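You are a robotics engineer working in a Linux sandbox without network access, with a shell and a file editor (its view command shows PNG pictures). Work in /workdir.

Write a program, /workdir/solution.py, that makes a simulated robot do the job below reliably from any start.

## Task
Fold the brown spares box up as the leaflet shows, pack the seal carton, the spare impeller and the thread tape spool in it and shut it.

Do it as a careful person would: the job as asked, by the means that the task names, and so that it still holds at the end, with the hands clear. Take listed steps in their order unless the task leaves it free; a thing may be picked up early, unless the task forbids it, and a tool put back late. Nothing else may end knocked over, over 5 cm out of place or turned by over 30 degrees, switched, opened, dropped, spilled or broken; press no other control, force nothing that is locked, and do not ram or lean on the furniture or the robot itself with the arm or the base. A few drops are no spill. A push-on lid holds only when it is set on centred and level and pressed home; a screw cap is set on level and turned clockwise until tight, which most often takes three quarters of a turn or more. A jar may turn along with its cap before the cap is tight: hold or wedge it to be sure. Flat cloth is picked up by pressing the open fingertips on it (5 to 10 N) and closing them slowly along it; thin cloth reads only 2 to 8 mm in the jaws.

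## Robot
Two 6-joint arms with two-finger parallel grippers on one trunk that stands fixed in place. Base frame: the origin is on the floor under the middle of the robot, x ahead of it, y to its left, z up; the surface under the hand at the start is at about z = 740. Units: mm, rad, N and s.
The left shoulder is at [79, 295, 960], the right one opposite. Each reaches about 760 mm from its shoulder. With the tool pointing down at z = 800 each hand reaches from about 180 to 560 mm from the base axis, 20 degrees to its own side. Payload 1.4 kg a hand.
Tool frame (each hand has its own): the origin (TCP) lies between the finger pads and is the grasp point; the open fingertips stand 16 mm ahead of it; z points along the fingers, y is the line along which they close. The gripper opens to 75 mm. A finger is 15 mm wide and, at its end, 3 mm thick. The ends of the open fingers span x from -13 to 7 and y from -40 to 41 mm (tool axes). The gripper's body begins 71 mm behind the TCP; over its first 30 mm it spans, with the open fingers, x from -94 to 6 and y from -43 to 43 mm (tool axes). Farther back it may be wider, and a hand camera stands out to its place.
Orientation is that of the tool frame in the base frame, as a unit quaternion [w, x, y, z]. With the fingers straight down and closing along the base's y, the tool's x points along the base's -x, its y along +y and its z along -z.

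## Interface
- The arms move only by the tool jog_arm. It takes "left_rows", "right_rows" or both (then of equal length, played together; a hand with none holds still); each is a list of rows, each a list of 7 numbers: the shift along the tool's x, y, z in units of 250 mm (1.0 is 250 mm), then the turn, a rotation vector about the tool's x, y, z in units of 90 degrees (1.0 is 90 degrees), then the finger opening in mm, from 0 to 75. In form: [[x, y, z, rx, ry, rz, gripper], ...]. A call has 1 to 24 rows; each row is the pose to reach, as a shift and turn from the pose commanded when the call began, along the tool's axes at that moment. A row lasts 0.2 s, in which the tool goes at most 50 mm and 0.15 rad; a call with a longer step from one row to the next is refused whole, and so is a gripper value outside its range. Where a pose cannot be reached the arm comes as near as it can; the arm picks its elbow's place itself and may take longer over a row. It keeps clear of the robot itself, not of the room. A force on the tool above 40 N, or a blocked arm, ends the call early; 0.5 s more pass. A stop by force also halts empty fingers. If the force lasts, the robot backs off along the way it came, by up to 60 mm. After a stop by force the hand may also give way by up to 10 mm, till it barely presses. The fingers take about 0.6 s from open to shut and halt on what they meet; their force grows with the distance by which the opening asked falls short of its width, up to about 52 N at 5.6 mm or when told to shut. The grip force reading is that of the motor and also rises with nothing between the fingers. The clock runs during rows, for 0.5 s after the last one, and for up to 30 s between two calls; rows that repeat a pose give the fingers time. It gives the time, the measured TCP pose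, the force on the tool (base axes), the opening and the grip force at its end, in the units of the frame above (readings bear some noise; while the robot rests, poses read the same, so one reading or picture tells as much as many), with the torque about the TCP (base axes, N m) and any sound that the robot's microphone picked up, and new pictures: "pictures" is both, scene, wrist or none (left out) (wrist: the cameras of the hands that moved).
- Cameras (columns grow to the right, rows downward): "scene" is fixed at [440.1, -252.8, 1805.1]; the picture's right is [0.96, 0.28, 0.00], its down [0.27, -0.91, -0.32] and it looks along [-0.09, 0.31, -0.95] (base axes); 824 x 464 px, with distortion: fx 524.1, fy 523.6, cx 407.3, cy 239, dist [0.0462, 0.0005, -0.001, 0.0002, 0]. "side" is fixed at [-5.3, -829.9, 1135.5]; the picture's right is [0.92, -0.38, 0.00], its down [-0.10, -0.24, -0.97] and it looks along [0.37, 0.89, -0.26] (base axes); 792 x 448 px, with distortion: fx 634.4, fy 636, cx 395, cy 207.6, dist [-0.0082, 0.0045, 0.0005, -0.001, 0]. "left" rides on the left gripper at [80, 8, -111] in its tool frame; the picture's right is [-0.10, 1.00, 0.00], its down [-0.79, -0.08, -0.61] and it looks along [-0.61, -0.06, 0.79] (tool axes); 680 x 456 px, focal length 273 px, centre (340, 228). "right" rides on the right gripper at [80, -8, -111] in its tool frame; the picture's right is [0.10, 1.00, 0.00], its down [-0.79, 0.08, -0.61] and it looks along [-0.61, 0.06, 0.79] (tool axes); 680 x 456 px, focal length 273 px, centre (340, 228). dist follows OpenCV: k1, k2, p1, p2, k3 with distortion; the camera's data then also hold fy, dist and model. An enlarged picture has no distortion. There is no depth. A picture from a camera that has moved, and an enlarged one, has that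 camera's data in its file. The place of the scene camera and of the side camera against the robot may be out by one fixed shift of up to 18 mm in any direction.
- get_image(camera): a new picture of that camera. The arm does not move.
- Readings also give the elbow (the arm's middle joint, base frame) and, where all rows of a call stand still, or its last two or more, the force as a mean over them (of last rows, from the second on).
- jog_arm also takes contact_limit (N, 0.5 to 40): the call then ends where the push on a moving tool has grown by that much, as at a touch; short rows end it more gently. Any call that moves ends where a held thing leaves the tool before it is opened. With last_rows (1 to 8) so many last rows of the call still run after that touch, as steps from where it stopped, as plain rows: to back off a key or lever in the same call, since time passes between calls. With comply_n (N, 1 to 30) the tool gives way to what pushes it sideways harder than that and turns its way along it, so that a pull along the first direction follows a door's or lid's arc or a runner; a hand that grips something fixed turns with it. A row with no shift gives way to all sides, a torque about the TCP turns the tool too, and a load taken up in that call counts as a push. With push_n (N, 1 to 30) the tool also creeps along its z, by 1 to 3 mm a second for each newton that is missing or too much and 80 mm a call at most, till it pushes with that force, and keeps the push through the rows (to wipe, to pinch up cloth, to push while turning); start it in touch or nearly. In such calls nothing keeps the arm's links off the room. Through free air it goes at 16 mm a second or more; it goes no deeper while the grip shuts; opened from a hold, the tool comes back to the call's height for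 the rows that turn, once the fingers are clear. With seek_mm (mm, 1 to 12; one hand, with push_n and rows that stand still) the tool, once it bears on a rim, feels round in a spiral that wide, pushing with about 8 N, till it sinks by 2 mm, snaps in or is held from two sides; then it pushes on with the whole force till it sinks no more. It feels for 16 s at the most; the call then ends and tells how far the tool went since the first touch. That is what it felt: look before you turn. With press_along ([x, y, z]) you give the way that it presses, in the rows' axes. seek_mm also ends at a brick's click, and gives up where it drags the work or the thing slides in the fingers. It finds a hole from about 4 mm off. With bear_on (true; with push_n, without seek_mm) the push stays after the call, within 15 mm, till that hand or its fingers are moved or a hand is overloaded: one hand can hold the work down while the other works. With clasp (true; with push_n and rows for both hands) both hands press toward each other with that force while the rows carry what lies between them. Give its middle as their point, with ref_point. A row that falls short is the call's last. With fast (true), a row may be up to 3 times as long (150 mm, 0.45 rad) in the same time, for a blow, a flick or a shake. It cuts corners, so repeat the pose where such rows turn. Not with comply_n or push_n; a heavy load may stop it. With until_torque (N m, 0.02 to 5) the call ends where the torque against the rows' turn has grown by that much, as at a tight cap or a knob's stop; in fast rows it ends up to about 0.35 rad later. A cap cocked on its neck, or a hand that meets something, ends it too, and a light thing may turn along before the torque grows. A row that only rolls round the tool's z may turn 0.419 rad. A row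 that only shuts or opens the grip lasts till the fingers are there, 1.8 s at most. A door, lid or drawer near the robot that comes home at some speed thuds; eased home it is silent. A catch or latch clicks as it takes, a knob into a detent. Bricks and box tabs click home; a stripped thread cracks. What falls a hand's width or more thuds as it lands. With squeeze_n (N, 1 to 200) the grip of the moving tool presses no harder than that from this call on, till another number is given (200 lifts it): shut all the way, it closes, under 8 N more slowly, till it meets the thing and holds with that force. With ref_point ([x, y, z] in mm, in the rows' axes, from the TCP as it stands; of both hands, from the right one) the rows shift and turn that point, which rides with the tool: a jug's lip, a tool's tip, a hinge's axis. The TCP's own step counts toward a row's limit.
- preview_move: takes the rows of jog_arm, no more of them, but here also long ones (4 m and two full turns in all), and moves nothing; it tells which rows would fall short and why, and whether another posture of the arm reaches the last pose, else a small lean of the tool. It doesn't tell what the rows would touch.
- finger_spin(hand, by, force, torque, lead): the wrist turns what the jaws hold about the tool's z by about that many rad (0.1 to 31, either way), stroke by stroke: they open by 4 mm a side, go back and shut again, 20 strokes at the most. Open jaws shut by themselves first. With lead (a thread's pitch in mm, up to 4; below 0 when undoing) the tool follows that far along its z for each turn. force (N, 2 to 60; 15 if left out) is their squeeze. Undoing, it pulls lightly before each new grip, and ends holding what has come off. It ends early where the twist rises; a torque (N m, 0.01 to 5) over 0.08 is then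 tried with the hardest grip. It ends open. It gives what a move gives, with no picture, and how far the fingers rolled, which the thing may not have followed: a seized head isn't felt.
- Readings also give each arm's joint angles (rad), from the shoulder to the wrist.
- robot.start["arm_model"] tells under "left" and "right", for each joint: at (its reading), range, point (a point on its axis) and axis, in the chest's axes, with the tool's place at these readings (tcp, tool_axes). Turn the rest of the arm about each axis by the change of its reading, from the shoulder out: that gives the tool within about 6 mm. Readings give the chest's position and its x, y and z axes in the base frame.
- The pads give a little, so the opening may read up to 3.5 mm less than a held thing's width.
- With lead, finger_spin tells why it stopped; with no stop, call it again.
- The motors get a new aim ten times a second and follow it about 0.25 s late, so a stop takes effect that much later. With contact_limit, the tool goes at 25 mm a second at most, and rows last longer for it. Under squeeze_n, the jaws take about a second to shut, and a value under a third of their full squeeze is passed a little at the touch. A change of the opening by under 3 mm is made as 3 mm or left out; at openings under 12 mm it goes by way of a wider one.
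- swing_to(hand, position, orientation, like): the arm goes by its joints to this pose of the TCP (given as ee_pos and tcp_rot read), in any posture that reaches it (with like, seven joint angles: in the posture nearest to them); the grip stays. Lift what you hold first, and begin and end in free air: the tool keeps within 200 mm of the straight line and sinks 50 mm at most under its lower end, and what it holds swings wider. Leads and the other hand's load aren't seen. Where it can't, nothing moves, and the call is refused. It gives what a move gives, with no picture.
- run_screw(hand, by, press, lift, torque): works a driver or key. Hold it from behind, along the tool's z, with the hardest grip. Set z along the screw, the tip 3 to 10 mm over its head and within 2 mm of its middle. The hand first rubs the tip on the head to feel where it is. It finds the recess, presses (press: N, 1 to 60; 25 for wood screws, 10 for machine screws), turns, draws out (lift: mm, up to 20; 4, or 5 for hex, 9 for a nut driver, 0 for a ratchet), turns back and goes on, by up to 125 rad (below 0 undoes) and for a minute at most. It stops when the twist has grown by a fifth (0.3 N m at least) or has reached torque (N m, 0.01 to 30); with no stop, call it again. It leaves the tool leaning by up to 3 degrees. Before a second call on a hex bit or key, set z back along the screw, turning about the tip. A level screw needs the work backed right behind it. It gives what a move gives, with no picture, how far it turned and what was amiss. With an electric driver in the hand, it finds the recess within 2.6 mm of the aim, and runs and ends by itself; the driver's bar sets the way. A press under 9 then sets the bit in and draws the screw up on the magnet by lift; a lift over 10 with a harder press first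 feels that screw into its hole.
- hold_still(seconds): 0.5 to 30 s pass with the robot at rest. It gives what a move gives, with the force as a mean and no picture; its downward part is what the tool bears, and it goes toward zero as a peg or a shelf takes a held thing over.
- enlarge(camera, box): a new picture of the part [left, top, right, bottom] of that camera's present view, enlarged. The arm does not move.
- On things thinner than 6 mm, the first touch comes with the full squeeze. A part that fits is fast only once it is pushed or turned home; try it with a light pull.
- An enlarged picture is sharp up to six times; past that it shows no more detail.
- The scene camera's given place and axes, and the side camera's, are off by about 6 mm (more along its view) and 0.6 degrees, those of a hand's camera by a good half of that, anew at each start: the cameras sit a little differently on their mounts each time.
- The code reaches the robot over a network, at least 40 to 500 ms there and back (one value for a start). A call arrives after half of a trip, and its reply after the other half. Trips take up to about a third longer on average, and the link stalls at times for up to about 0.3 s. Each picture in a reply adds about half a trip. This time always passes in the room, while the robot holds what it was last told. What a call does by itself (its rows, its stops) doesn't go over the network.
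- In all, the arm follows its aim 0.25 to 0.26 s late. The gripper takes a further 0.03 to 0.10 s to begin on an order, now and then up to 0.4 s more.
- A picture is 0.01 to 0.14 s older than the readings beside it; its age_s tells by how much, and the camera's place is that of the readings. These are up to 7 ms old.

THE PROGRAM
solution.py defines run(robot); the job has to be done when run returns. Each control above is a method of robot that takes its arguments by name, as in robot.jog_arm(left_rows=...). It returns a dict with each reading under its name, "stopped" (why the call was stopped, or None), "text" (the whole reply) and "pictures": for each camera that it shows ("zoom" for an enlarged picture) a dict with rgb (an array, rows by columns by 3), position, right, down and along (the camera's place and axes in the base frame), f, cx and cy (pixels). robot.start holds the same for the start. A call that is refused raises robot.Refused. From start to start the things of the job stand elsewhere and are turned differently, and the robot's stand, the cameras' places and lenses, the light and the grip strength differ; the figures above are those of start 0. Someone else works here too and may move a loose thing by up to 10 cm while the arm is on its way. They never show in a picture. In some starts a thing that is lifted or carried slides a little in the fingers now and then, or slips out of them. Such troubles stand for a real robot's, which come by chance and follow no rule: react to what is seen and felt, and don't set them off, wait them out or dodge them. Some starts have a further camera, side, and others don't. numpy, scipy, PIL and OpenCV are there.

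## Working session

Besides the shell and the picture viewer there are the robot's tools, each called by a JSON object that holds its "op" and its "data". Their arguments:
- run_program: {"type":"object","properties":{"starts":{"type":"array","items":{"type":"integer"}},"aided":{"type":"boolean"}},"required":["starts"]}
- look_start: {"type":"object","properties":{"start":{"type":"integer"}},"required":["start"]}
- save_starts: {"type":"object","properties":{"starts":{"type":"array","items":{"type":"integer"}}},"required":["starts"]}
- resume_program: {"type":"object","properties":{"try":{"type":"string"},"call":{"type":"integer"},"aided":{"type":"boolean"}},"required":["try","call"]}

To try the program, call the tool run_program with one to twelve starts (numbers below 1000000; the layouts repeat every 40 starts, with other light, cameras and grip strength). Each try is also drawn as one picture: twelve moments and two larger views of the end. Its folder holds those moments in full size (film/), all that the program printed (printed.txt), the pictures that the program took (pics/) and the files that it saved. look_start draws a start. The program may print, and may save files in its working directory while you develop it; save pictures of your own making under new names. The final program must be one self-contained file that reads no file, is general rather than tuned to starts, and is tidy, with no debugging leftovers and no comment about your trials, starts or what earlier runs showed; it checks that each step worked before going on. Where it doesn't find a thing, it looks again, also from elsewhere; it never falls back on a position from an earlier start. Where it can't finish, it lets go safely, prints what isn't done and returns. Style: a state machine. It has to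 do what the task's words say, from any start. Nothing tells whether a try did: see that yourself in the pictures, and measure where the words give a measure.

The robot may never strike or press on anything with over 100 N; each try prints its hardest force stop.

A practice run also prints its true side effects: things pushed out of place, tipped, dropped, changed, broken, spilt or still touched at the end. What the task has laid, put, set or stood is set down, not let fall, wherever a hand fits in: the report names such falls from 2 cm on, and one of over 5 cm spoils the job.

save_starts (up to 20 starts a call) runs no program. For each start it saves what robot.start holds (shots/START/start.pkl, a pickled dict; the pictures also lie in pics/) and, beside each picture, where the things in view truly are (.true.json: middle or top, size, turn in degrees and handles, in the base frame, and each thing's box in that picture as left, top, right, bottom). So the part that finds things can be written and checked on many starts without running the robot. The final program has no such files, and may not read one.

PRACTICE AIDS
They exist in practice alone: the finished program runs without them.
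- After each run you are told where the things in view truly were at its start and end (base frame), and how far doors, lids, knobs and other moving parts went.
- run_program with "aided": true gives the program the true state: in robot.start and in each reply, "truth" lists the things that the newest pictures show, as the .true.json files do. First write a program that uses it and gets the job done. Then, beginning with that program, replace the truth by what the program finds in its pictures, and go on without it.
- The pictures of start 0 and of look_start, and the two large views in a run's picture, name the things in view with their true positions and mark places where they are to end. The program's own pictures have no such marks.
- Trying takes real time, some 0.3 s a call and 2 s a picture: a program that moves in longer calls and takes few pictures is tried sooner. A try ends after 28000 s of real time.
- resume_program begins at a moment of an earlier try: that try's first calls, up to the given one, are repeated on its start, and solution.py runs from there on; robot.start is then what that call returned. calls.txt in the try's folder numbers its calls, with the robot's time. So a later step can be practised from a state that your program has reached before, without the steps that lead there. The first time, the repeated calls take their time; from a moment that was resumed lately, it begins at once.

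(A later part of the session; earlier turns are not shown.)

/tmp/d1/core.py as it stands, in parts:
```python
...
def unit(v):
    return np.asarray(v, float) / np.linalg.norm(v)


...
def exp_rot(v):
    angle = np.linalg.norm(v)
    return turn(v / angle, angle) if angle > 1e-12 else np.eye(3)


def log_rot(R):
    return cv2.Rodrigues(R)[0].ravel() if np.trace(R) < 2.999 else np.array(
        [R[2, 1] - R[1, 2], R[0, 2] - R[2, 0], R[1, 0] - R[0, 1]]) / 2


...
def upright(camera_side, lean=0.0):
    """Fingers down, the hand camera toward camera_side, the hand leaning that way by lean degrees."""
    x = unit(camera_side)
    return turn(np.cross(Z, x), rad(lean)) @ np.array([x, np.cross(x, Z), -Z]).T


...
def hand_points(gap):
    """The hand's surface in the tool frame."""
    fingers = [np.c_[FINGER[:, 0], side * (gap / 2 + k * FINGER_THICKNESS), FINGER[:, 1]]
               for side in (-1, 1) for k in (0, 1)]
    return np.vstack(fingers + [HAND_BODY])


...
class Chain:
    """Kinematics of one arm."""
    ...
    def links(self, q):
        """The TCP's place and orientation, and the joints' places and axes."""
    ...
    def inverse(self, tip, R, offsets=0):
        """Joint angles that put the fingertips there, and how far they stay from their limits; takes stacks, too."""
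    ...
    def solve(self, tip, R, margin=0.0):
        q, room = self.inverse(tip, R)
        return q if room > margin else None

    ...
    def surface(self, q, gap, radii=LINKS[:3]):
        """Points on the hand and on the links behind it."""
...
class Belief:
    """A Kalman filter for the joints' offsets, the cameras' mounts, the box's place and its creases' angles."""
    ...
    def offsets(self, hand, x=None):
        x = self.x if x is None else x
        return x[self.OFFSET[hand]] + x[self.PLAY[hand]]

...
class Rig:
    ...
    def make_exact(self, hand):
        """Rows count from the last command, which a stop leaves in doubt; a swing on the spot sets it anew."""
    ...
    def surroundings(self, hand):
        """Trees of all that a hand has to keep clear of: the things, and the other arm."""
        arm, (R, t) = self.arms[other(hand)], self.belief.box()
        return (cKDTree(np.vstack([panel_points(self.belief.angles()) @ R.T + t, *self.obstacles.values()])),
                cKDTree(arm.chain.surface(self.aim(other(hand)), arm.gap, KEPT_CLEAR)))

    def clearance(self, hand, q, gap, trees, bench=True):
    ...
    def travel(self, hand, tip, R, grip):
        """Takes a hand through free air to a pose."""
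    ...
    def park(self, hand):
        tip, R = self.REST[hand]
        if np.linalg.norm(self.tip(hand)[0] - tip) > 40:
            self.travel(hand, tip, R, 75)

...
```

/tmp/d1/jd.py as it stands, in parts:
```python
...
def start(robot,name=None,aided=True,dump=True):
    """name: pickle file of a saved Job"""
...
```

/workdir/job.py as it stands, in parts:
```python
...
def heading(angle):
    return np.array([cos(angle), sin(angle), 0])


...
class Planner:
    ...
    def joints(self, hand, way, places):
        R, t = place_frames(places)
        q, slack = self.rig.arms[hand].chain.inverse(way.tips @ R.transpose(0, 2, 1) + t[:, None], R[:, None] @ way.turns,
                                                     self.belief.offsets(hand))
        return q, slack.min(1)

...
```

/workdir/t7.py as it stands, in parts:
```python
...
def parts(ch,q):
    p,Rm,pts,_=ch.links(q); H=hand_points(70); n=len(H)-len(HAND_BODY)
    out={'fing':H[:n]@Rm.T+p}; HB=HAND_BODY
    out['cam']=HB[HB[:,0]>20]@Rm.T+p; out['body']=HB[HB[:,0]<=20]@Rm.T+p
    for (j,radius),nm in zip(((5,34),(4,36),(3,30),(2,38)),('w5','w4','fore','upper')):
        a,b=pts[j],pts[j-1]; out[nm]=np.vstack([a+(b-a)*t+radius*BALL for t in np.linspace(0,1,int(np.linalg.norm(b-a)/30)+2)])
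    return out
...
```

```bash
cd /workdir; sed -n 1,150p runs/071_start10/printed.txt | cut -c1-230
```

```text
== SURVEY call 0 t=0 box (0,0,0)
== SIDES call 16 t=41 box (394,-17,45)
plan left ('R', -1, 25, 0, 149) None
pinched -2.5 3 [48.2, 45.4] {} [388, -18] 45.0
 seen {'R': '2+-2.2'} fit 0.99 {} [386, -21] 45.0
pinched -2.5 3 [48.2, 46.4] {} [385, -21] 45.0
 seen {'R': '3+-2.1'} fit 1.00 {} [382, -24] 45.0
pinched -2.5 3 [48.6, 48.6, 48.6, 48.4] {'R': 46.8} [381, -25] 45.0
 seen {'R': '20+-1.5'} fit 0.99 {'R': 18.8} [380, -26] 45.0
 held 15.02 {'R': 147.6, 'RB': -27.1, 'RF': -26.8, 'L': 1.0} [380, -33] 44.0 [43.2 -5.4 27.1] F[-1.7  1.   7.7] g2.0/52.3
 seen {'R': '90+-1.0'} fit 0.92 {'R': 87.8, 'RB': -12.5, 'RF': -12.3} [383, -26] 45.0
== SIDES call 94 t=150 box (380,-21,45)
slide left ('R', 1, 15) [420.   0.] 45.04
 seen {} fit 0.98 {} [421, -3] 45.0
plan left ('L', 1, 12, 0, 149) None
  (look013 left 0.88)
pinched -3.0 2 [47.8, 47.6] {'L': 23.6} [421, -3] 44.0
 seen {'L': '7+-2.0'} fit 0.97 {'L': 5.2} [424, 0] 44.0
  (look015 left 0.88)
pinched -2.5 3 [49.2, 49.0, 49.0, 49.0] {'L': 52.0} [425, 2] 44.0
 seen {'L': '23+-1.7'} fit 0.94 {'L': 21.3} [426, 3] 45.0
  (look017 left 0.88)
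 held 18.1 {'L': 146.4, 'LB': -23.6, 'LF': -23.4} [429, 6] 45.0 [-52.2   0.   19.9] F[-2.2  1.7  5.8] g2.0/52.1
 seen {'L': '89+-0.8'} fit 0.96 {'L': 87.2, 'LB': -10.6, 'LF': -10.3} [425, 2] 45.0
== SIDES call 165 t=255 box (421,6,44)
== BACK_EARS call 165 t=255 box (421,6,44)
slide right ('L', 1, 0) [420.   0.] 384.35
 seen {} fit 1.00 {'R': 86.8} [426, 0] 25.0
plan left ('RB', 1, 0) ('I', -150, 120, 0)
 turned {'RB': 147.6, 'F': -1.5} [426, 0] 25.0 [65.2 27.  37.5] F[ 0.7 -2.8 -0.9] g2.2/52.0 hold 11.2
 seen {'RB': '88+-3.0', 'R': '88+-0.6'} fit 1.00 {'RB': 88.1} [426, 0] 25.0
== BACK_EARS call 199 t=340 box (422,3,25)
slide left ('L', 1, 0) [380.  60.] 364.64
 seen {} fit 1.00 {'F': 0.1} [386, 54] 5.0
plan left ('LB', -1, 0) ('I', -150, 210, 0)
  # 224 left hand out of reach, approached as far as the arm can: row 5 (row 5: the arm would meet the other arm; short by 5.0 mm and 0.122 rad)
While turning the back ears in: a move was stopped: out of reach.
== RECOVER call 224 t=401 box (379,58,5)
  # 226 left hand out of reach, approached as far as the arm can: row 1 (row 1: the arm would meet the other arm; short by 7.0 mm and 0.0 rad)
  # 227 left hand out of reach, approached as far as the arm can: row 1 (row 1: the arm would meet the other arm; short by 12.0 mm and 0.017 rad)
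  # 228 left hand out of reach, approached as far as the arm can: row 1 (row 1: the arm would meet the other arm; short by 14.0 mm and 0.017 rad)
  # 232 left hand out of reach, approached as far as the arm can: row 3 (row 3: the arm would meet the other arm; short by 6.0 mm and 0.0 rad)
While letting go and looking anew: a move was stopped: out of reach.
== RECOVER call 232 t=411 box (379,58,5)
  # 234 left hand out of reach, approached as far as the arm can: row 1 (row 1: the arm would meet the other arm; short by 7.0 mm and 0.0 rad)
  # 235 left hand out of reach, approached as far as the arm can: row 1 (row 1: the arm would meet the other arm; short by 13.0 mm and 0.017 rad)
  # 236 left hand out of reach, approached as far as the arm can: row 1 (row 1: the arm would meet the other arm; short by 12.0 mm and 0.017 rad)
== BACK_EARS call 246 t=438 box (375,53,6)
plan left ('LB', -1, 0) ('I', -150, 210, 0)
  (look031 left 0.89)
  # 258 left hand out of reach, approached as far as the arm can: row 1 (row 1: the arm would meet the other arm; short by 4.0 mm and 0.087 rad)
While turning the back ears in: a move was stopped: out of reach.
== RECOVER call 258 t=473 box (375,53,6)
  # 260 left hand out of reach, approached as far as the arm can: row 1 (row 1: the arm would meet the other arm; short by 8.0 mm and 0.017 rad)
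  # 261 left hand out of reach, approached as far as the arm can: row 1 (row 1: the arm would meet the other arm; short by 12.0 mm and 0.017 rad)
  # 262 left hand out of reach, approached as far as the arm can: row 1 (row 1: the arm would meet the other arm; short by 14.0 mm and 0.017 rad)
  # 263 right hand out of reach, approached as far as the arm can: row 1 (row 1: the arm would meet the other arm; short by 3.0 mm and 0.017 rad)
  # 264 right hand out of reach, approached as far as the arm can: row 1 (row 1: the arm would meet the other arm; short by 9.0 mm and 0.017 rad)
  # 265 right hand out of reach, approached as far as the arm can: row 1 (row 1: the arm would meet the other arm; short by 13.0 mm and 0.017 rad)
  # 266 right hand out of reach, approached as far as the arm can: row 1 (row 1: the arm would meet the other arm; short by 13.0 mm and 0.017 rad)
  (look032 scene 0.88)
  (look033 left 0.90)
== BACK_EARS call 274 t=499 box (374,54,6)
plan left ('LB', -1, 0) ('I', -150, 210, 0)
  (look034 right 0.75)
  (look035 left 0.70)
  # 286 left hand out of reach, approached as far as the arm can: row 1 (row 1: the arm would meet the other arm; short by 3.0 mm and 0.087 rad)
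While turning the back ears in: a move was stopped: out of reach.
== RECOVER call 286 t=536 box (372,55,7)
  # 288 left hand out of reach, approached as far as the arm can: row 2 (row 2: the arm would meet the other arm; short by 8.0 mm and 0.0 rad)
  # 289 left hand out of reach, approached as far as the arm can: row 1 (row 1: the arm would meet the other arm; short by 12.0 mm and 0.017 rad)
  # 290 left hand out of reach, approached as far as the arm can: row 1 (row 1: the arm would meet the other arm; short by 13.0 mm and 0.017 rad)
== BACK_EARS call 300 t=564 box (362,41,9)
== FRONT_EARS call 300 t=564 box (362,41,9)
plan left ('I', 1, 25, 0) None
pinched -3.0 2 [46.2, 44.2] {'L': 70.4, 'LB': 85.2} [369, 38] 10.0
 seen {'I': '8+-4.1'} fit 0.92 {} [369, 41] 10.0
pinched -2.5 4 [49.2, 49.2, 48.2, 47.8] {'T': 7.4, 'I': 40.3} [370, 40] 10.0
 seen {'I': '19+-2.7'} fit 0.98 {'T': -1.1, 'I': 17.9} [369, 42] 10.0
== FRONT_EARS call 341 t=620 box (363,44,9)
plan right ('LF', 1, 12) ('lid', 205, 150, 0)
 turned {'L': 87.6, 'LF': 147.4} [369, 42] 10.0 tilt 1 744.0 [-71.5 -30.5  35.7] F[ 1.6  1.1 -1. ] g2.0/52.7 hold 9.6
 seen {'LF': '88+-3.0', 'L': '87+-0.8'} fit 0.97 {'LF': 87.9} [369, 42] 10.0
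== FRONT_EARS call 363 t=678 box (360,45,9)
plan right ('RF', -1, -12) ('lid', 150, 210, 0)
 turned {'RF': 147.5} [369, 42] 10.0 [ 65.6 -30.8  37.7] F[-2.6 -1.6 -0.2] g2.0/51.9 hold 9.2
 seen {'RF': '88+-3.0', 'R': '89+-0.9'} fit 0.98 {'RF': 88.1} [369, 42] 10.0
== FRONT_EARS call 386 t=737 box (361,46,9)
== FRONT_WALL call 386 t=737 box (361,46,9)
plan right ('F', 1, 10, 0) ('lid', 150, 180, 0)
  (look049 right 0.90)
 roll [ 15.   38.  -28.    0.    1.5  -1. ] [-1.2 -3.5 -0.4] {'B': 1.7, 'F': 8.1, 'T': 8.4, 'I': 34.0} [369, 42] 10.0 tilt 2 743.0 [  -1.2 -160.5   49.2] F[ 0.2 -2.2 -0.5] g0.0/39.6 hold 10.4
 roll [ 35.   45.  -25.    0.    2.   -0.5] [-2.  -4.2 -1.1] {'B': 4.8, 'F': 14.8, 'T': 13.7, 'I': 51.2} [369, 43] 10.0 tilt 5 747.0 [  -2.  -130.7   78. ] F[-1.2 -4.  -0.8] g0.0/39.7 hold 10.3
 roll [ 60.   42.  -20.    0.    2.    0.5] [-2.2 -1.5  0.2] {'B': 6.0, 'F': 37.1, 'I': 63.5} [369, 43] 10.0 tilt 6 748.0 [ -2.2 -92.1  97.3] F[-2.6 -3.5  0.6] g0.0/39.7 hold 9.6
 roll [ 85.   40.  -15.    0.    2.    1.5] [-3.7  3.3 -2. ] {'B': 2.0, 'F': 78.4, 'T': 8.3, 'I': 50.7} [369, 42] 10.0 tilt 2 744.0 [ -3.7 -46.2  96.8] F[-1.9 -2.5  0.1] g0.0/40.5 hold 11.4
 seen {'F': '47+-1.0', 'I': '24+-2.3'} fit 0.99 {'B': -0.0, 'F': 44.3, 'T': 1.4, 'I': 31.2} [369, 42] 10.0
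 deep [-1.3 -0.4 -0.6] {'F': 47.2, 'T': 7.6, 'I': 18.8} [369, 42] 10.0 [  -1.3 -104.5   42.8] F[-1.7 -1.   2.4] g2.8/51.5 hold 10.7
 top 36.39 48.41 [-1.  -4.4 -3.2] {'F': 32.3, 'T': 37.3} [369, 42] 10.0 [  -1.  -115.6   32.3] F[-3.9  1.   3.3] g2.8/51.3 hold 9.4
 top 25.36 73.82 [-1.6 -3.4 -4.5] {'F': 19.3, 'T': 64.3} [369, 42] 10.0 [  -1.6 -120.1   21.8] F[0.2 0.9 3.9] g2.8/52.3 hold 12.4
 top 14.0 100.0 [-2.3 -0.3 -5.3] {'F': 8.0, 'T': 89.6} [369, 42] 10.0 [  -2.3 -120.6   10.7] F[-2.3 -0.8  4.7] g2.8/51.6 hold 10.8
 top {'T': 91.3, 'I': 16.7} [369, 42] 10.0 [  -2.4 -120.7   11. ] F[-1.2 -1.5  4.2] g2.8/51.9 hold 11.2
 seen {'F': '21+-1.3', 'T': '55+-4.8', 'I': '18+-4.2'} fit 0.99 {'F': 20.7, 'T': 49.7, 'I': 23.3} [369, 42] 10.0
 roll [ 45  85 -20  30   2   1] [-1.2  3.4 -0.6] {'F': 43.5, 'T': 60.8, 'I': 33.3} [369, 42] 10.0 tilt 1 742.0 [ -1.2 -89.2  74.4] F[ 0.6 -0.9  0.7] g29.8/0.0 hold 10.1
 roll [ 65  92 -18  55   2   2] [-3.2  3.9 -0.3] {'F': 30.1, 'T': 67.3, 'I': 36.8} [369, 42] 10.0 [ -3.2 -70.5  65.3] F[-2.9 -1.2  1.8] g54.8/0.0 hold 10.9
 roll [ 85  98 -12  56   2   3] [-3.  -9.7  0.8] {'T': 80.6, 'I': 43.0} [369, 42] 10.0 [ -3.  -60.1  53.6] F[-1.8 -5.2  6.2] g54.8/1.4 hold 9.2
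 roll [ 90 115  -4  50   1   4] [ -3.3 -18.1   4.6] {'F': 24.9, 'T': 84.7, 'L': 91.4} [369, 42] 10.0 [ -3.3 -64.3  44.4] F[-1.9 -4.7  6.1] g49.6/1.8 hold 11.3
 roll [ 90 135   0  40   0   4] [ -3.4 -20.8  -3.7] {'RF': 94.6, 'F': 11.8, 'T': 102.9, 'I': 51.7, 'L': 89.7, 'LF': 94.6} [369, 42] 10.0 [ -3.4 -70.   25.7] F[-0.3 -2.9  2. ] g39.2/1.2 hold 10.9
 down {'RF': 98.4, 'F': 0.0, 'T': 129.9, 'L': 88.4, 'LF': 98.4} [369, 42] 10.0 [ -4.3 -67.8   5.8] F[-0.2  0.   2.7] g36.4/1.1 hold 10.2
 clamp 12 {'RF': 99.7, 'F': 5.4, 'I': 50.1, 'L': 86.3, 'LF': 99.7} [369, 42] 10.0 [ -1.1 -67.4   9. ] F[1.2 0.3 1. ] g11.2/0.4 hold 10.3
 clamp 8 {} [369, 42] 10.0 [ -1.6 -67.7   8.9] F[1.5 0.9 0.8] g8.4/0.1 hold 11.3
 clamp 4 {} [369, 42] 10.0 [ -1.2 -67.4   8.9] F[-0.5 -0.6 -0.5] g3.2/0.0 hold 11.6
  (look054 right 0.00)
 seen {'F': '43+-2.5', 'T': '11+-6.0', 'I': '84+-5.5'} fit 0.83 {'RF': 88.1, 'F': 15.8, 'T': 76.5, 'I': 31.4, 'LF': 87.9} [369, 42] 10.0
== FRONT_WALL call 471 t=844 box (360,43,9)
plan right ('F', 1, 10, 0) ('lid', 150, 180, 0)
  (look055 left 0.87)
While rolling the front wall over the ears: the right hand cannot reach [370. -14. 844.].
== RECOVER call 479 t=864 box (360,46,9)
== FRONT_WALL call 485 t=880 box (362,45,9)
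plan right ('F', 1, 10, 0) ('lid', 150, 180, 0)
  (look059 right 0.00)
While rolling the front wall over the ears: the box does not look as expected.
== RECOVER call 493 t=899 box (362,45,9)
== FRONT_WALL call 502 t=923 box (362,45,9)
plan right ('F', 1, 10, 0) ('lid', 150, 180, 0)
  (look063 right 0.00)
While rolling the front wall over the ears: the box does not look as expected.
== RECOVER call 510 t=942 box (362,45,9)
== FRONT_WALL call 519 t=966 box (362,45,9)
plan right ('F', 1, 10, 0) ('lid', 150, 180, 0)
  (look067 right 0.00)
While rolling the front wall over the ears: the box does not look as expected.
== RECOVER call 527 t=985 box (362,45,9)
== FRONT_WALL call 536 t=1009 box (362,45,9)
plan right ('F', 1, 10, 0) ('lid', 150, 180, 0)
  (look071 right 0.00)
While rolling the front wall over the ears: the box does not look as expected.
== RECOVER call 544 t=1028 box (362,45,9)
== FRONT_WALL call 553 t=1052 box (362,45,9)
plan right ('F', 1, 10, 0) ('lid', 150, 180, 0)
  (look075 right 0.00)
While rolling the front wall over the ears: the box does not look as expected.
== RECOVER call 561 t=1071 box (362,45,9)
== FRONT_WALL call 570 t=1094 box (362,45,9)
plan right ('F', 1, 10, 0) ('lid', 150, 180, 0)
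  (look079 right 0.00)
While rolling the front wall over the ears: the box does not look as expected.
== RECOVER call 578 t=1113 box (362,45,9)
== FRONT_WALL call 587 t=1137 box (362,45,9)
plan right ('F', 1, 10, 0) ('lid', 150, 180, 0)
```

```bash
cd /workdir
ls -l --time-style=full-iso runs/071_start10/s*.pkl | awk '{print $7,$9}' | sort | head -24; ls runs/071_start10 | head -50 | tr '\n' ' '; sed -n '220,233p' runs/071_start10/calls.txt | cut -c1-200; grep -n "roll\|down\|clamp\|seen" runs/055*/printed.txt | cut -c1-200 | head -30
```

```text
22:25:12.140024876 runs/071_start10/s0.pkl
22:25:30.018967159 runs/071_start10/s16.pkl
22:26:34.144377162 runs/071_start10/s94.pkl
22:27:34.718844085 runs/071_start10/s165.pkl
22:28:24.142291271 runs/071_start10/s199.pkl
22:28:57.581972550 runs/071_start10/s224.pkl
22:29:04.236745376 runs/071_start10/s232.pkl
22:29:14.762659551 runs/071_start10/s246.pkl
22:29:32.046533216 runs/071_start10/s258.pkl
22:29:47.653086152 runs/071_start10/s274.pkl
22:30:07.718980435 runs/071_start10/s286.pkl
22:30:22.236191484 runs/071_start10/s300.pkl
22:30:54.521972884 runs/071_start10/s341.pkl
22:31:31.387549788 runs/071_start10/s363.pkl
22:32:06.865299684 runs/071_start10/s386.pkl
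22:33:28.540650209 runs/071_start10/s471.pkl
22:33:36.634935341 runs/071_start10/s479.pkl
22:33:45.007329867 runs/071_start10/s485.pkl
22:33:53.588223953 runs/071_start10/s493.pkl
22:34:03.792225038 runs/071_start10/s502.pkl
22:34:12.147286688 runs/071_start10/s510.pkl
22:34:23.471476182 runs/071_start10/s519.pkl
22:34:31.380873938 runs/071_start10/s527.pkl
22:34:42.274490711 runs/071_start10/s536.pkl
calls.txt film film.png look013.pkl look015.pkl look017.pkl look031.pkl look032.pkl look033.pkl look034.pkl look035.pkl look049.pkl look054X.pkl look055.pkl look059X.pkl look063X.pkl look067X.pkl look071X.pkl look075X.pkl look079X.pkl look083X.pkl look087X.pkl look091X.pkl look095X.pkl look099X.pkl look103X.pkl pics printed.txt s0.pkl s16.pkl s165.pkl s199.pkl s224.pkl s232.pkl s246.pkl s258.pkl s274.pkl s286.pkl s300.pkl s341.pkl s363.pkl s386.pkl s471.pkl s479.pkl s485.pkl s493.pkl s502.pkl s510.pkl s519.pkl s527.pkl 220 389.9 s jog_arm
221 390.0 s get_image
222 393.8 s jog_arm
223 399.3 s jog_arm
224 400.9 s jog_arm
225 402.8 s jog_arm
226 403.6 s jog_arm
227 404.4 s jog_arm
228 405.1 s jog_arm
229 406.9 s jog_arm
230 409.1 s jog_arm
231 410.0 s swing_to
232 411.3 s jog_arm
233 413.1 s jog_arm
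2: roll [ 45  85 -20  30   2   1] [-1.2  5.6  1.1] {'F': 55.9, 'T': 56.5, 'I': 22.2} [386, 38] 6.0 [ -1.2 -87.   76.1] F[-1.3 -1.9 -0.4] g30.2/0.2 hold 10.3
3: roll [ 65  92 -18  55   2   2] [-2.6  5.  -0.2] {'F': 70.6, 'T': 64.6, 'I': 25.1} [386, 38] 6.0 [ -2.6 -69.5  65.4] F[ 0.3 -1.6  0.6] g55.0/0.0 hold 10.6
4: roll [ 85  98 -12  56   2   3] [-3.4  3.3 -2.7] {'LF': 89.2, 'L': 86.6, 'F': 86.2, 'T': 72.0, 'RF': 89.2, 'I': 28.4} [386, 38] 6.0 [ -3.4 -47.2  50.1] F[-0.5 -1.9  1.5] g55.0/0.0 hold 10.5
5: roll [ 90 115  -4  50   1   4] [-3.4  0.9 -2.6] {'L': 88.2, 'T': 83.0, 'R': 88.2, 'I': 36.0} [386, 38] 6.0 [ -3.4 -45.4  37.2] F[-2.  -1.2  2.8] g49.2/1.7 hold 10.6
6: roll [ 90 135   0  40   0   4] [-4.1 -0.8 -2.5] {'L': 89.9, 'F': 88.7, 'T': 96.1, 'R': 89.9, 'I': 39.1} [386, 38] 6.0 [ -4.1 -49.9  26.9] F[-2.3 -1.8  4.5] g39.8/0.4 hold 11.4
7: down {'T': 97.1, 'I': 55.0} [386, 38] 6.0 [ -1.9 -52.6   9.6] F[ 0.2 -0.5  3.1] g34.4/1.3 hold 11.0
14: seen {'F': '88+-0.9', 'T': '88+-4.0', 'I': '92+-4.0'} fit 0.99 {} [387, 38] 6.0
15:SAVE rolled call 397
```

```bash
cd /workdir; export OMP_NUM_THREADS=1; cat > t_clr.py <<'E'
from jd import *
import sys
for fn in sys.argv[1:]:
    J,n,e=pickle.load(open(fn,'rb')); r=J.rig
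    S={}
    for h,a in r.arms.items():
        p,R,pts,_=a.chain.links(a.q); parts={}
        hp=hand_points(a.gap)@R.T+p; nf=len(hp)-len(HAND_BODY)
        parts['fing']=hp[:nf]; parts['body']=hp[nf:]
        for nm,aa,bb,rad_ in zip(('w6','w5','fore','upper'),pts[::-1],pts[-2::-1],KEPT_CLEAR):
            parts[nm]=np.vstack([aa+(bb-aa)*t+rad_*BALL for t in np.linspace(0,1,20)])
        S[h]=parts; print(h,a.q.round(2),a.gap,p,pts.round().tolist())
    out=sorted((cKDTree(S['left'][a]).query(S['right'][b])[0].min(),a,b) for a in S['left'] for b in S['right'])[:4]
    print(fn,[(round(d),a,b) for d,a,b in out])
    for h in HANDS: print(h,r.belief.offsets(h)*57.3, r.clearance(h,r.joints(h),r.arms[h].gap,r.surroundings(h),False))
E
python t_clr.py runs/071_start10/s224.pkl runs/071_start10/s258.pkl runs/071_start10/s286.pkl
```

```text
left [0.7 0.6 1.8 0.7 1.6 0.1] 2.0 [319.8  78.9 795.1] [[60.0, 300.0, 919.0], [75.0, 287.0, 960.0], [187.0, 193.0, 1180.0], [345.0, 58.0, 1037.0], [378.0, 31.0, 965.0], [349.0, 55.0, 928.0]]
right [ 0.6  0.9  1.5  0.7  1.6 -0. ] 70.0 [397.3 -88.9 757.9] [[60.0, -300.0, 919.0], [77.0, -289.0, 960.0], [246.0, -182.0, 1132.0], [427.0, -68.0, 999.0], [462.0, -45.0, 927.0], [430.0, -66.0, 890.0]]
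runs/071_start10/s224.pkl [(25, 'w5', 'fore'), (27, 'w5', 'w5'), (34, 'w6', 'fore'), (35, 'w6', 'w5')]
left [ 0.9 -1.   1.2 -1.1  1.7 -2.7] 19.767973977671378
right [ 0.2 -0.1 -0.4  0.9 -0.7 -2. ] 1.5086530067148978
left [0.7 0.6 1.8 0.7 1.6 0.1] 0.0 [313.6  82.1 797.1] [[60.0, 300.0, 919.0], [75.0, 287.0, 960.0], [186.0, 194.0, 1181.0], [344.0, 59.0, 1038.0], [376.0, 33.0, 965.0], [347.0, 59.0, 929.0]]
right [ 0.6  0.8  1.5  0.7  1.6 -0. ] 70.0 [395.2 -94.1 757.6] [[60.0, -300.0, 919.0], [77.0, -289.0, 960.0], [245.0, -184.0, 1135.0], [425.0, -71.0, 999.0], [460.0, -50.0, 926.0], [428.0, -70.0, 890.0]]
runs/071_start10/s258.pkl [(28, 'w5', 'fore'), (29, 'w5', 'w5'), (38, 'w6', 'fore'), (39, 'w6', 'w5')]
left [ 0.9 -1.1  1.4 -1.3  1.8 -2.6] 25.62461492923518
right [ 0.2  0.1 -0.4  0.8 -0.6 -1.8] 1.1712719674269596
left [0.7 0.6 1.8 0.7 1.6 0.2] 0.0 [313.4  79.8 797.4] [[60.0, 300.0, 919.0], [75.0, 287.0, 960.0], [185.0, 196.0, 1182.0], [344.0, 63.0, 1039.0], [377.0, 36.0, 966.0], [347.0, 61.0, 930.0]]
right [ 0.6  0.8  1.5  0.7  1.6 -0.1] 69.8 [393.5 -92.3 757.7] [[60.0, -300.0, 919.0], [77.0, -289.0, 960.0], [244.0, -183.0, 1135.0], [423.0, -69.0, 999.0], [458.0, -46.0, 926.0], [426.0, -67.0, 890.0]]
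runs/071_start10/s286.pkl [(26, 'w5', 'fore'), (26, 'w5', 'w5'), (36, 'w6', 'fore'), (36, 'w6', 'w5')]
left [ 0.6 -1.   1.6 -1.3  1.7 -2.4] 30.15695175155736
right [ 0.2  0.2 -0.3  0.6 -0.6 -1.8] 1.3450462926639786
```

```bash
cd /workdir; cat > solution.py <<'E'
from jd import *
def run(robot):
    J,d=start(robot,aided=False,dump=False); r=J.rig; rng=np.random.default_rng(1); data=[]
    r.belief.x[Belief.BOX]=394,-17,.8
    L,Rr=r.arms['left'],r.arms['right']
    def pose(ch,lo,hi):
        while 1:
            tip=rng.uniform(lo,hi); R=exp_rot(rng.normal(0,.28,3)*[1,1,0])@upright(heading(rng.uniform(0,360)))
            if ch.solve(tip,R,.15) is not None: return tip,R
    def gapto(tip,R,tree):
        q=L.chain.solve(tip,R,.05)
        return None if q is None else tree.query(L.chain.surface(q,75,KEPT_CLEAR))[0].min()
    shown=0
    for k in range(14):
        r.park('left')
        try: r.travel('right',*pose(Rr.chain,[330,-130,810],[500,60,830]),75)
        except Trouble as e: print(e); continue
        r.make_exact('right'); r.make_exact('left')
        qr=Rr.chain.inverse(Rr.command[0]+TIP*Rr.command[1][:,2],Rr.command[1])[0]; tree=cKDTree(Rr.chain.surface(qr,75,KEPT_CLEAR)); n=0
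        for _ in range(600):
            tip,R=pose(L.chain,[300,-100,810],[520,200,880])
            g=gapto(tip,R,tree)
            if g is None or not 55<g<70: continue
            way=unit((Rr.command[0]-tip)*[1,1,0]+rng.normal(0,40,3)*[1,1,0]); tips=[tip+4.5*i*way for i in range(23)]
            gs=[gapto(t,R,tree) for t in tips[::4]]
            if any(g is None for g in gs) or min(gs)>8 or L.chain.solve(tips[-1],R,.05) is None: continue
            p0,R0=L.command
            rows=[[*map(float,R0.T@(t-TIP*R[:,2]-p0)/250),*map(float,log_rot(R0.T@R)/rad(90)),75.] for t in [tip+[-30,120,0]]+tips]
            try: t=robot.preview_move(left_rows=rows)['text']
            except robot.Refused as e: t='REF '+str(e)
            data.append((qr,[L.chain.solve(x,R) for x in tips],t))
            if shown<3: print(t[:500]); shown+=1
            n+=1
            if n>=22: break
    pickle.dump(data,open('/workdir/state/meet.pkl','wb')); print(len(data))
E
```

```text
(no output)
```

{"op": "run_program", "data": {"starts": [10]}}

```text
start 10: the program crashed; ended at 0 s after 0 calls; force stops 0; side effects: none; picture: runs/072_start10/film.png
truly, at the start (base frame, mm): brown spares box middle [392.0, -16.0, 741.0], turned 45.0 degrees; seal carton middle [253.0, -260.0, 752.0], turned 23.0 degrees; brown spares box inside top [391.0, -15.0, 743.0], turned 45.0 degrees; spare impeller middle [469.0, -253.0, 751.0], turned -74.0 degrees; thread tape spool middle [620.0, -203.0, 749.0], turned -129.0 degrees; brown spares box left back ear middle [246.0, -31.0, 741.0], turned to 0.0 degrees (shut 90.0, open 0.0); brown spares box back wall middle [326.0, 50.0, 741.0], turned to -0.0 degrees (shut 90.0, open 0.0); brown spares box left front ear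 middle [377.0, -162.0, 741.0], turned to -0.0 degrees (shut 90.0, open 0.0); brown spares box left lid wing middle [188.0, 43.0, 741.0], turned to 0.0 degrees (shut 90.0, open 0.0); brown spares box lid middle [263.0, 113.0, 741.0], turned to -0.0 degrees (shut 90.0, open 0.0); brown spares box left side middle [311.0, -97.0, 741.0], turned to -0.0 degrees (shut 90.0, open 0.0); brown spares box lid flap middle [203.0, 173.0, 741.0], turned to 0.0 degrees (shut 90.0, open 0.0); brown spares box right back ear middle [407.0, 130.0, 741.0], turned to 0.0 degrees (shut 90.0, open 0.0); brown spares box right lid wing middle [333.0, 188.0, 741.0], turned to 0.0 degrees (shut 90.0, open 0.0); brown spares box front wall middle [459.0, -83.0, 741.0], turned to -0.0 degrees (shut 90.0, open 0.0); brown spares box wall top middle [481.0, -105.0, 741.0], turned to -0.0 degrees (shut 90.0, open 0.0)
truly, at the end (base frame, mm): brown spares box middle [392.0, -16.0, 741.0], turned 45.0 degrees; seal carton middle [253.0, -260.0, 752.0], turned 23.0 degrees; brown spares box inside top [391.0, -15.0, 743.0], turned 45.0 degrees; spare impeller middle [469.0, -253.0, 751.0], turned -74.0 degrees; thread tape spool middle [620.0, -203.0, 749.0], turned -129.0 degrees; brown spares box left back ear middle [246.0, -31.0, 741.0], turned to 0.0 degrees (shut 90.0, open 0.0); brown spares box back wall middle [326.0, 50.0, 741.0], turned to -0.0 degrees (shut 90.0, open 0.0); brown spares box left front ear middle [377.0, -162.0, 741.0], turned to -0.0 degrees (shut 90.0, open 0.0); brown spares box left lid wing middle [188.0, 43.0, 741.0], turned to 0.0 degrees (shut 90.0, open 0.0); brown spares box lid middle [263.0, 113.0, 741.0], turned to -0.0 degrees (shut 90.0, open 0.0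); brown spares box left side middle [311.0, -97.0, 741.0], turned to -0.0 degrees (shut 90.0, open 0.0); brown spares box lid flap middle [203.0, 173.0, 741.0], turned to 0.0 degrees (shut 90.0, open 0.0); brown spares box right back ear middle [407.0, 130.0, 741.0], turned to 0.0 degrees (shut 90.0, open 0.0); brown spares box right lid wing middle [333.0, 188.0, 741.0], turned to 0.0 degrees (shut 90.0, open 0.0); brown spares box front wall middle [459.0, -83.0, 741.0], turned to -0.0 degrees (shut 90.0, open 0.0); brown spares box wall top middle [481.0, -105.0, 741.0], turned to -0.0 degrees (shut 90.0, open 0.0)
truly, parts that move: brown spares box left back ear turns from 90 (shut) to 0 (open) degrees: 0 at the start, 0 to 0 on the way, 0 at the end; brown spares box back wall turns from 90 (shut) to 0 (open) degrees: -0 at the start, -0 to -0 on the way, -0 at the end; brown spares box left front ear turns from 90 (shut) to 0 (open) degrees: -0 at the start, -0 to -0 on the way, -0 at the end; brown spares box left lid wing turns from 90 (shut) to 0 (open) degrees: 0 at the start, 0 to 0 on the way, 0 at the end; brown spares box lid turns from 90 (shut) to 0 (open) degrees: -0 at the start, -0 to -0 on the way, -0 at the end; brown spares box left side turns from 90 (shut) to 0 (open) degrees: -0 at the start, -0 to -0 on the way, -0 at the end; brown spares box lid flap turns from 90 (shut) to 0 (open) degrees: 0 at the start, 0 to 0 on the way, 0 at the end; brown spares box right back ear turns from 90 (shut) to 0 (open) degrees: 0 at the start, 0 to 0 on the way, 0 at the end
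Traceback (most recent call last):
  File "solution.py", line 1, in <module>
    from jd import *
ModuleNotFoundError: No module named 'jd'
```

```bash
cd /workdir; sed -i "1s|.*|import sys; sys.path.insert(0,'/workdir')\nfrom jd import *|" solution.py; head -3 solution.py
```

```text
import sys; sys.path.insert(0,'/workdir')
from jd import *
def run(robot):
```

{"op": "run_program", "data": {"starts": [10], "aided": true}}

```text
start 10: the program ran to its end; ended at 170 s after 318 calls; force stops 0; side effects: none; picture: runs/073_start10/film.png
truly, at the start (base frame, mm): brown spares box middle [392.0, -16.0, 741.0], turned 45.0 degrees; seal carton middle [253.0, -260.0, 752.0], turned 23.0 degrees; brown spares box inside top [391.0, -15.0, 743.0], turned 45.0 degrees; spare impeller middle [469.0, -253.0, 751.0], turned -74.0 degrees; thread tape spool middle [620.0, -203.0, 749.0], turned -129.0 degrees; brown spares box left back ear middle [246.0, -31.0, 741.0], turned to 0.0 degrees (shut 90.0, open 0.0); brown spares box back wall middle [326.0, 50.0, 741.0], turned to -0.0 degrees (shut 90.0, open 0.0); brown spares box left front ear middle [377.0, -162.0, 741.0], turned to -0.0 degrees (shut 90.0, open 0.0); brown spares box left lid wing middle [188.0, 43.0, 741.0], turned to 0.0 degrees (shut 90.0, open 0.0); brown spares box lid middle [263.0, 113.0, 741.0], turned to -0.0 degrees (shut 90.0, open 0.0); brown spares box left side middle [311.0, -97.0, 741.0], turned to -0.0 degrees (shut 90.0, open 0.0); brown spares box lid flap middle [203.0, 173.0, 741.0], turned to 0.0 degrees (shut 90.0, open 0.0); brown spares box right back ear middle [407.0, 130.0, 741.0], turned to 0.0 degrees (shut 90.0, open 0.0); brown spares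 box right lid wing middle [333.0, 188.0, 741.0], turned to 0.0 degrees (shut 90.0, open 0.0); brown spares box front wall middle [459.0, -83.0, 741.0], turned to -0.0 degrees (shut 90.0, open 0.0); brown spares box wall top middle [481.0, -105.0, 741.0], turned to -0.0 degrees (shut 90.0, open 0.0)
truly, at the end (base frame, mm): brown spares box middle [392.0, -16.0, 741.0], turned 45.0 degrees; seal carton middle [253.0, -260.0, 752.0], turned 23.0 degrees; brown spares box inside top [391.0, -15.0, 743.0], turned 45.0 degrees; spare impeller middle [469.0, -253.0, 751.0], turned -74.0 degrees; thread tape spool middle [620.0, -203.0, 749.0], turned -129.0 degrees; brown spares box front wall middle [459.0, -83.0, 741.0], turned to -0.0 degrees (shut 90.0, open 0.0); brown spares box wall top middle [481.0, -105.0, 741.0], turned to -0.0 degrees (shut 90.0, open 0.0); brown spares box inner wall middle [502.0, -126.0, 741.0], turned to -0.0 degrees (shut 90.0, open 0.0); brown spares box right front ear middle [538.0, -1.0, 741.0], turned to -0.0 degrees (shut 90.0, open 0.0); brown spares box left front ear middle [377.0, -162.0, 741.0], turned to -0.0 degrees (shut 90.0, open 0.0); brown spares box right side middle [473.0, 64.0, 741.0], turned to -0.0 degrees (shut 90.0, open 0.0); brown spares box left side middle [311.0, -97.0, 741.0], turned to -0.0 degrees (shut 90.0, open 0.0); brown spares box back wall middle [326.0, 50.0, 741.0], turned to -0.0 degrees (shut 90.0, open 0.0); brown spares box right back ear middle [407.0, 130.0, 741.0], turned to 0.0 degrees (shut 90.0, open 0.0); brown spares box left back ear middle [246.0, -31.0, 741.0], turned to 0.0 degrees (shut 90.0, open 0.0); brown spares box lid middle [263.0, 113.0, 741.0], turned to -0.0 degrees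 (shut 90.0, open 0.0)
truly, parts that move: brown spares box left back ear turns from 90 (shut) to 0 (open) degrees: 0 at the start, 0 to 0 on the way, 0 at the end; brown spares box back wall turns from 90 (shut) to 0 (open) degrees: -0 at the start, -0 to -0 on the way, -0 at the end; brown spares box left front ear turns from 90 (shut) to 0 (open) degrees: -0 at the start, -0 to -0 on the way, -0 at the end; brown spares box left lid wing turns from 90 (shut) to 0 (open) degrees: 0 at the start, 0 to 0 on the way, 0 at the end; brown spares box lid turns from 90 (shut) to 0 (open) degrees: -0 at the start, -0 to -0 on the way, -0 at the end; brown spares box left side turns from 90 (shut) to 0 (open) degrees: -0 at the start, -0 to -0 on the way, -0 at the end; brown spares box lid flap turns from 90 (shut) to 0 (open) degrees: 0 at the start, 0 to 0 on the way, 0 at the end; brown spares box right back ear turns from 90 (shut) to 0 (open) degrees: 0 at the start, 0 to 0 on the way, 0 at the end
left hand would fall short: row 20, 21, 22, 23, 24 (row 20: the arm would meet the other arm; short by 5.0 mm and 0.0 rad; no clear posture reaches the last pose from here; it does with the tool turned by [-0.105, -0.227, 0.07] rad about the base axes)
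every row is in reach
every row is in reach
262
```

```bash
cd /workdir; export OMP_NUM_THREADS=1; cat > t_meet.py <<'E'
from jd import *
import re,collections
data=pickle.load(open('state/meet.pkl','rb')); st=pickle.load(open('shots/10/start.pkl','rb')); C={h:Chain(st,h) for h in HANDS}
def seg(ch,q):
    p,R,pts,_=ch.links(q); hp=hand_points(75)@R.T+p; nf=len(hp)-len(HAND_BODY); b=hp[nf:]; B=HAND_BODY
    parts={'fing':hp[:nf],'rail':b[(B[:,2]>=-85)&(B[:,0]<20)],'cam':b[B[:,0]>40],'cyl':b[(B[:,2]<-85)&(B[:,0]<-10)]}
    for nm,aa,bb in zip(('w6','w5','fore','upper'),pts[::-1],pts[-2::-1]): parts[nm]=aa+(bb-aa)*np.linspace(0,1,30)[:,None]
    return parts
K=dict(fing=0,rail=0,cam=0,cyl=0,w6=34,w5=46,fore=54,upper=60); res=collections.defaultdict(list); rows=[]
for qr,qs,t in data:
    m=re.search(r'row (\d+): the arm would meet the other',t); k=int(m.group(1))-2 if m else None
    if not m and 'every row' not in t: continue
    if k is not None and k<1: print('early',t[:100]); continue
    q=qs[k-1] if m else qs[-1]
    if q is None: continue
    a,b=seg(C['left'],q),seg(C['right'],qr)
    D={(x,y):cKDTree(a[x]).query(b[y])[0].min() for x in a for y in b}; rows.append((bool(m),D))
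    o=sorted((d-K[x]-K[y],tuple(sorted((x,y)))) for (x,y),d in D.items())
    res[(bool(m),o[0][1])].append(round(o[0][0]))
for k in sorted(res): print(k,sorted(res[k]))
pickle.dump(rows,open('state/meet_rows.pkl','wb'))
E
python t_meet.py
```

```text
(False, ('cam', 'cam')) [1, 1, 2, 2, 2, 2, 2, 2, 2, 2, 3, 3, 4]
(False, ('cam', 'cyl')) [3]
(False, ('cam', 'fing')) [1, 1, 1, 2, 2, 3, 3, 3, 6]
(False, ('cam', 'rail')) [1, 1, 1, 2, 2, 2, 2, 2, 2, 3, 3, 3, 3, 3, 3, 3, 3, 4, 4, 4, 4, 4, 4, 4, 5, 6, 6]
(False, ('cam', 'w5')) [-29, -26, -21, -19, -16, -8, -7, -6, -5, -5, -5, -4, 0]
(False, ('cam', 'w6')) [-25, -15, -13, -11, 1, 1]
(False, ('fing', 'fing')) [0, 0, 1, 1, 1, 1, 1, 1, 1, 1, 1, 1, 1, 1, 1, 1, 1, 1, 1, 1, 1, 1, 1, 1, 1, 1, 1, 1, 1, 1, 1, 2, 2, 2, 2, 2, 2, 2, 2, 2, 2, 2, 2]
(False, ('fing', 'rail')) [0, 0, 1, 1, 1, 1, 1, 1, 1, 1, 1, 1, 1, 1, 1, 1, 2, 2, 2, 2, 2, 2, 3, 3, 3, 3, 3, 3]
(False, ('fing', 'w5')) [-5, -5, -3]
(False, ('fing', 'w6')) [-13, -2, 4]
(False, ('fore', 'fore')) [-16]
(False, ('fore', 'w5')) [-11]
(False, ('rail', 'rail')) [2, 4, 4]
(True, ('cam', 'w5')) [-19, -17, -16, -7, 0, 1, 2, 5, 5, 5, 7, 9]
(True, ('cam', 'w6')) [-27]
(True, ('fing', 'fing')) [0, 1, 1, 1, 1, 1, 1, 1, 1, 1, 2, 3, 3, 4, 4, 4, 10]
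(True, ('fing', 'rail')) [1, 1, 1, 2, 2, 2, 2, 3, 3, 3, 8, 8, 11, 11]
(True, ('fing', 'w5')) [-12, -9, -6, -1, 11, 12, 14, 14, 20, 23]
(True, ('fing', 'w6')) [-4, 6]
(True, ('fore', 'w5')) [-17, -11, 2, 2, 3, 9, 10, 12]
(True, ('rail', 'w5')) [-17, -15, -9, -8, 0, 5, 5, 10, 13, 13, 15]
(True, ('w5', 'w5')) [-6, -6, -2, 1, 1, 1, 1, 2, 2, 2, 3, 4, 4, 5, 6, 6, 8, 9, 9, 13, 21]
```

```bash
cd /workdir; export OMP_NUM_THREADS=1; cat > t_meet2.py <<'E'
from jd import *
import re,collections
from scipy.optimize import differential_evolution
data=pickle.load(open('state/meet.pkl','rb')); st=pickle.load(open('shots/10/start.pkl','rb')); C={h:Chain(st,h) for h in HANDS}
def key(ch,q):
    p,R,pts,_=ch.links(q); return np.array([pts[2],pts[3],pts[4],pts[5],p,p+R@[-43,0,0]])
ok,bad=[],[]
for qr,qs,t in data:
    m=re.search(r'row (\d+): the arm would meet the other',t); k=int(m.group(1))-2 if m else None
    if not m and 'every row' not in t: continue
    if m and k<1: continue
    b=key(C['right'],qr)
    if m:
        if qs[k] is not None and qs[k-1] is not None: bad.append((key(C['left'],qs[k]),b)); ok.append((key(C['left'],qs[k-1]),b))
    else: ok+=[(key(C['left'],q),b) for q in qs[10::4] if q is not None]
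ok,bad=np.array(ok),np.array(bad); print(len(ok),len(bad))
def pts(K,i,j,n=12): return K[:,None,i]+(K[:,None,j]-K[:,None,i])*np.linspace(0,1,n)[None,:,None]
def dist(A,s1,s2):
    a,b=pts(A[:,0],*s1),pts(A[:,1],*s2); return np.linalg.norm(a[:,:,None]-b[:,None],axis=-1).min((1,2))
segs={'e-3':(0,1),'e-4':(0,2),'3-4':(1,2),'4':(2,2),'3':(1,1),'4-5':(2,3),'4-t':(2,4),'5-t':(3,4),'t':(4,4),'5':(3,3)}
N=list(segs); expl=np.zeros(len(bad),bool)
out=[]
for i,a in enumerate(N):
    for b in N[i:]:
        f=lambda A:np.minimum(dist(A,segs[a],segs[b]),dist(A,segs[b],segs[a]))
        lim=np.sort(f(ok))[1]; hit=f(bad)<lim+1; out.append((hit.sum(),a,b,round(lim),hit))
for _ in range(5):
    best=max(out,key=lambda o:(o[4]&~expl).sum()); print(best[:4],(best[4]&~expl).sum()); expl|=best[4]
print(expl.sum(),[o[:4] for o in sorted(out,key=lambda o:-o[0])[:12]])
E
python t_meet2.py
```

```text
700 96
(np.int64(14), '4-5', '4-t', 85) 14
(np.int64(3), '4-t', '4-t', 37) 3
(np.int64(5), 'e-3', '5-t', 114) 2
(np.int64(4), 'e-4', 'e-4', 83) 2
(np.int64(4), '4', '4', 88) 2
23 [(np.int64(14), '4-5', '4-t', 85), (np.int64(11), '4', '4-t', 85), (np.int64(9), 'e-4', '4-t', 83), (np.int64(7), '4', '4-5', 87), (np.int64(7), '4-5', '4-5', 87), (np.int64(7), '4-t', '5', 87), (np.int64(6), 'e-4', '3-4', 81), (np.int64(6), '3-4', '4-t', 82), (np.int64(5), 'e-3', '5-t', 114), (np.int64(5), 'e-3', '5', 114), (np.int64(5), 'e-4', '4-5', 83), (np.int64(5), 'e-4', '5-t', 87)]
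```

```bash
cd /workdir; export OMP_NUM_THREADS=1; cat > t_meet3.py <<'E'
from jd import *
import re
from scipy.optimize import minimize
data=pickle.load(open('state/meet.pkl','rb')); st=pickle.load(open('shots/10/start.pkl','rb')); C={h:Chain(st,h) for h in HANDS}
def frames(ch,q):
    p,R,pts,ax=ch.links(q); F=[]
    d=unit(pts[3]-pts[2]); F.append((pts[3],np.c_[d,ax[3],np.cross(d,ax[3])]))
    F.append((pts[4],np.c_[np.cross(ax[3],ax[4]),ax[3],ax[4]])); F.append((pts[4],np.c_[ax[5],np.cross(ax[4],ax[5]),ax[4]])); F.append((p,R))
    return np.array([np.c_[R,t] for t,R in F])
ok,bad=[],[]
for qr,qs,t in data:
    m=re.search(r'row (\d+): the arm would meet the other',t); k=int(m.group(1))-2 if m else None
    if not m and 'every row' not in t: continue
    if m and k<1: continue
    b=frames(C['right'],qr)
    if m:
        if qs[k] is not None and qs[k-1] is not None: bad.append((frames(C['left'],qs[k]),b)); ok.append((frames(C['left'],qs[k-1]),b))
    else: ok+=[(frames(C['left'],q),b) for q in qs[14::4] if q is not None]
ok,bad=np.array(ok),np.array(bad)
p,R,pts,ax=C['left'].links(np.array([.5,.7,1.6,.7,1.57,0])); F=frames(C['left'],np.array([.5,.7,1.6,.7,1.57,0]))
for f in F: print([(f[:,:3].T@(x-f[:,3])).round().tolist() for x in (*pts[2:],p)])
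def gap(A,x):
    x=x.reshape(-1,7); s=np.linspace(0,1,7)[:,None]; P=[];r=[]
    for i,c in zip(L,x):
        loc=c[:3]+s*(c[3:6]-c[:3]); P.append(A[:,:,i,:,:3]@loc.T+A[:,:,i,:,3:]); r+=[c[6]]*7
    P=np.concatenate(P,-1); r=np.array(r)
    d=np.linalg.norm(P[:,0,:,:,None]-P[:,1,:,None,:],axis=1)-r[:,None]-r
    return d.min((1,2))
L=[0,1,2,3,3]
x0=np.array([[-200,0,0,0,0,0,45],[-70,0,0,0,0,0,45],[0,0,0,0,0,40,45],[-43,0,-140,-43,0,-90,35],[-43,-30,-70,-43,30,-70,25.]]).ravel()
def loss(x): return np.log1p((gap(ok,x).clip(None,0)/4)**2).sum()+np.log1p((gap(bad,x).clip(0)/4)**2).sum()+((x-x0)**2).sum()/3000
r=minimize(loss,x0,method='Powell',options=dict(maxfev=7000,xtol=.3)); print(loss(x0),r.fun); print(r.x.reshape(-1,7).round()); print(np.sort(gap(ok,r.x))[:25].round(),np.sort(gap(bad,r.x))[-25:].round())
E
timeout 500 python t_meet3.py
```

```text
[[-252.0, 0.0, 0.0], [0.0, 0.0, 0.0], [76.0, 0.0, -37.0], [64.0, 0.0, -88.0], [106.0, -0.0, -220.0]]
[[-223.0, -0.0, -243.0], [-74.0, -0.0, -39.0], [0.0, 0.0, 0.0], [35.0, 0.0, -40.0], [166.0, -0.0, -83.0]]
[[223.0, 0.0, -243.0], [74.0, 0.0, -39.0], [0.0, 0.0, 0.0], [-35.0, -0.0, -40.0], [-166.0, 0.0, -83.0]]
[[160.0, -0.0, -389.0], [-44.0, -0.0, -240.0], [-83.0, 0.0, -166.0], [-44.0, 0.0, -131.0], [0.0, 0.0, 0.0]]
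342.87341139812077 94.6371521403744
[[-192.  -36.  -20.  -16.   21.   15.   47.]
 [ -20.   30.   10.  -34.    1.  -13.   38.]
 [  -3.  -12.   -9.   19.   -8.   -4.   48.]
 [ -56.   -7. -155.   28.   10.  -67.   24.]
 [ -34.  -25.  -59.  -58.   19.  -84.   26.]]
[-18. -16. -16. -14. -13. -13. -12. -12. -10. -10.  -9.  -5.  -5.  -4.  -4.  -4.  -4.  -3.  -3.  -3.  -3.  -2.  -2.  -2.  -2.] [ 2.  3.  3.  3.  3.  3.  4.  4.  4.  5.  5.  6.  8.  9. 10. 13. 18. 20. 21. 26. 30. 31. 31. 56. 80.]
```

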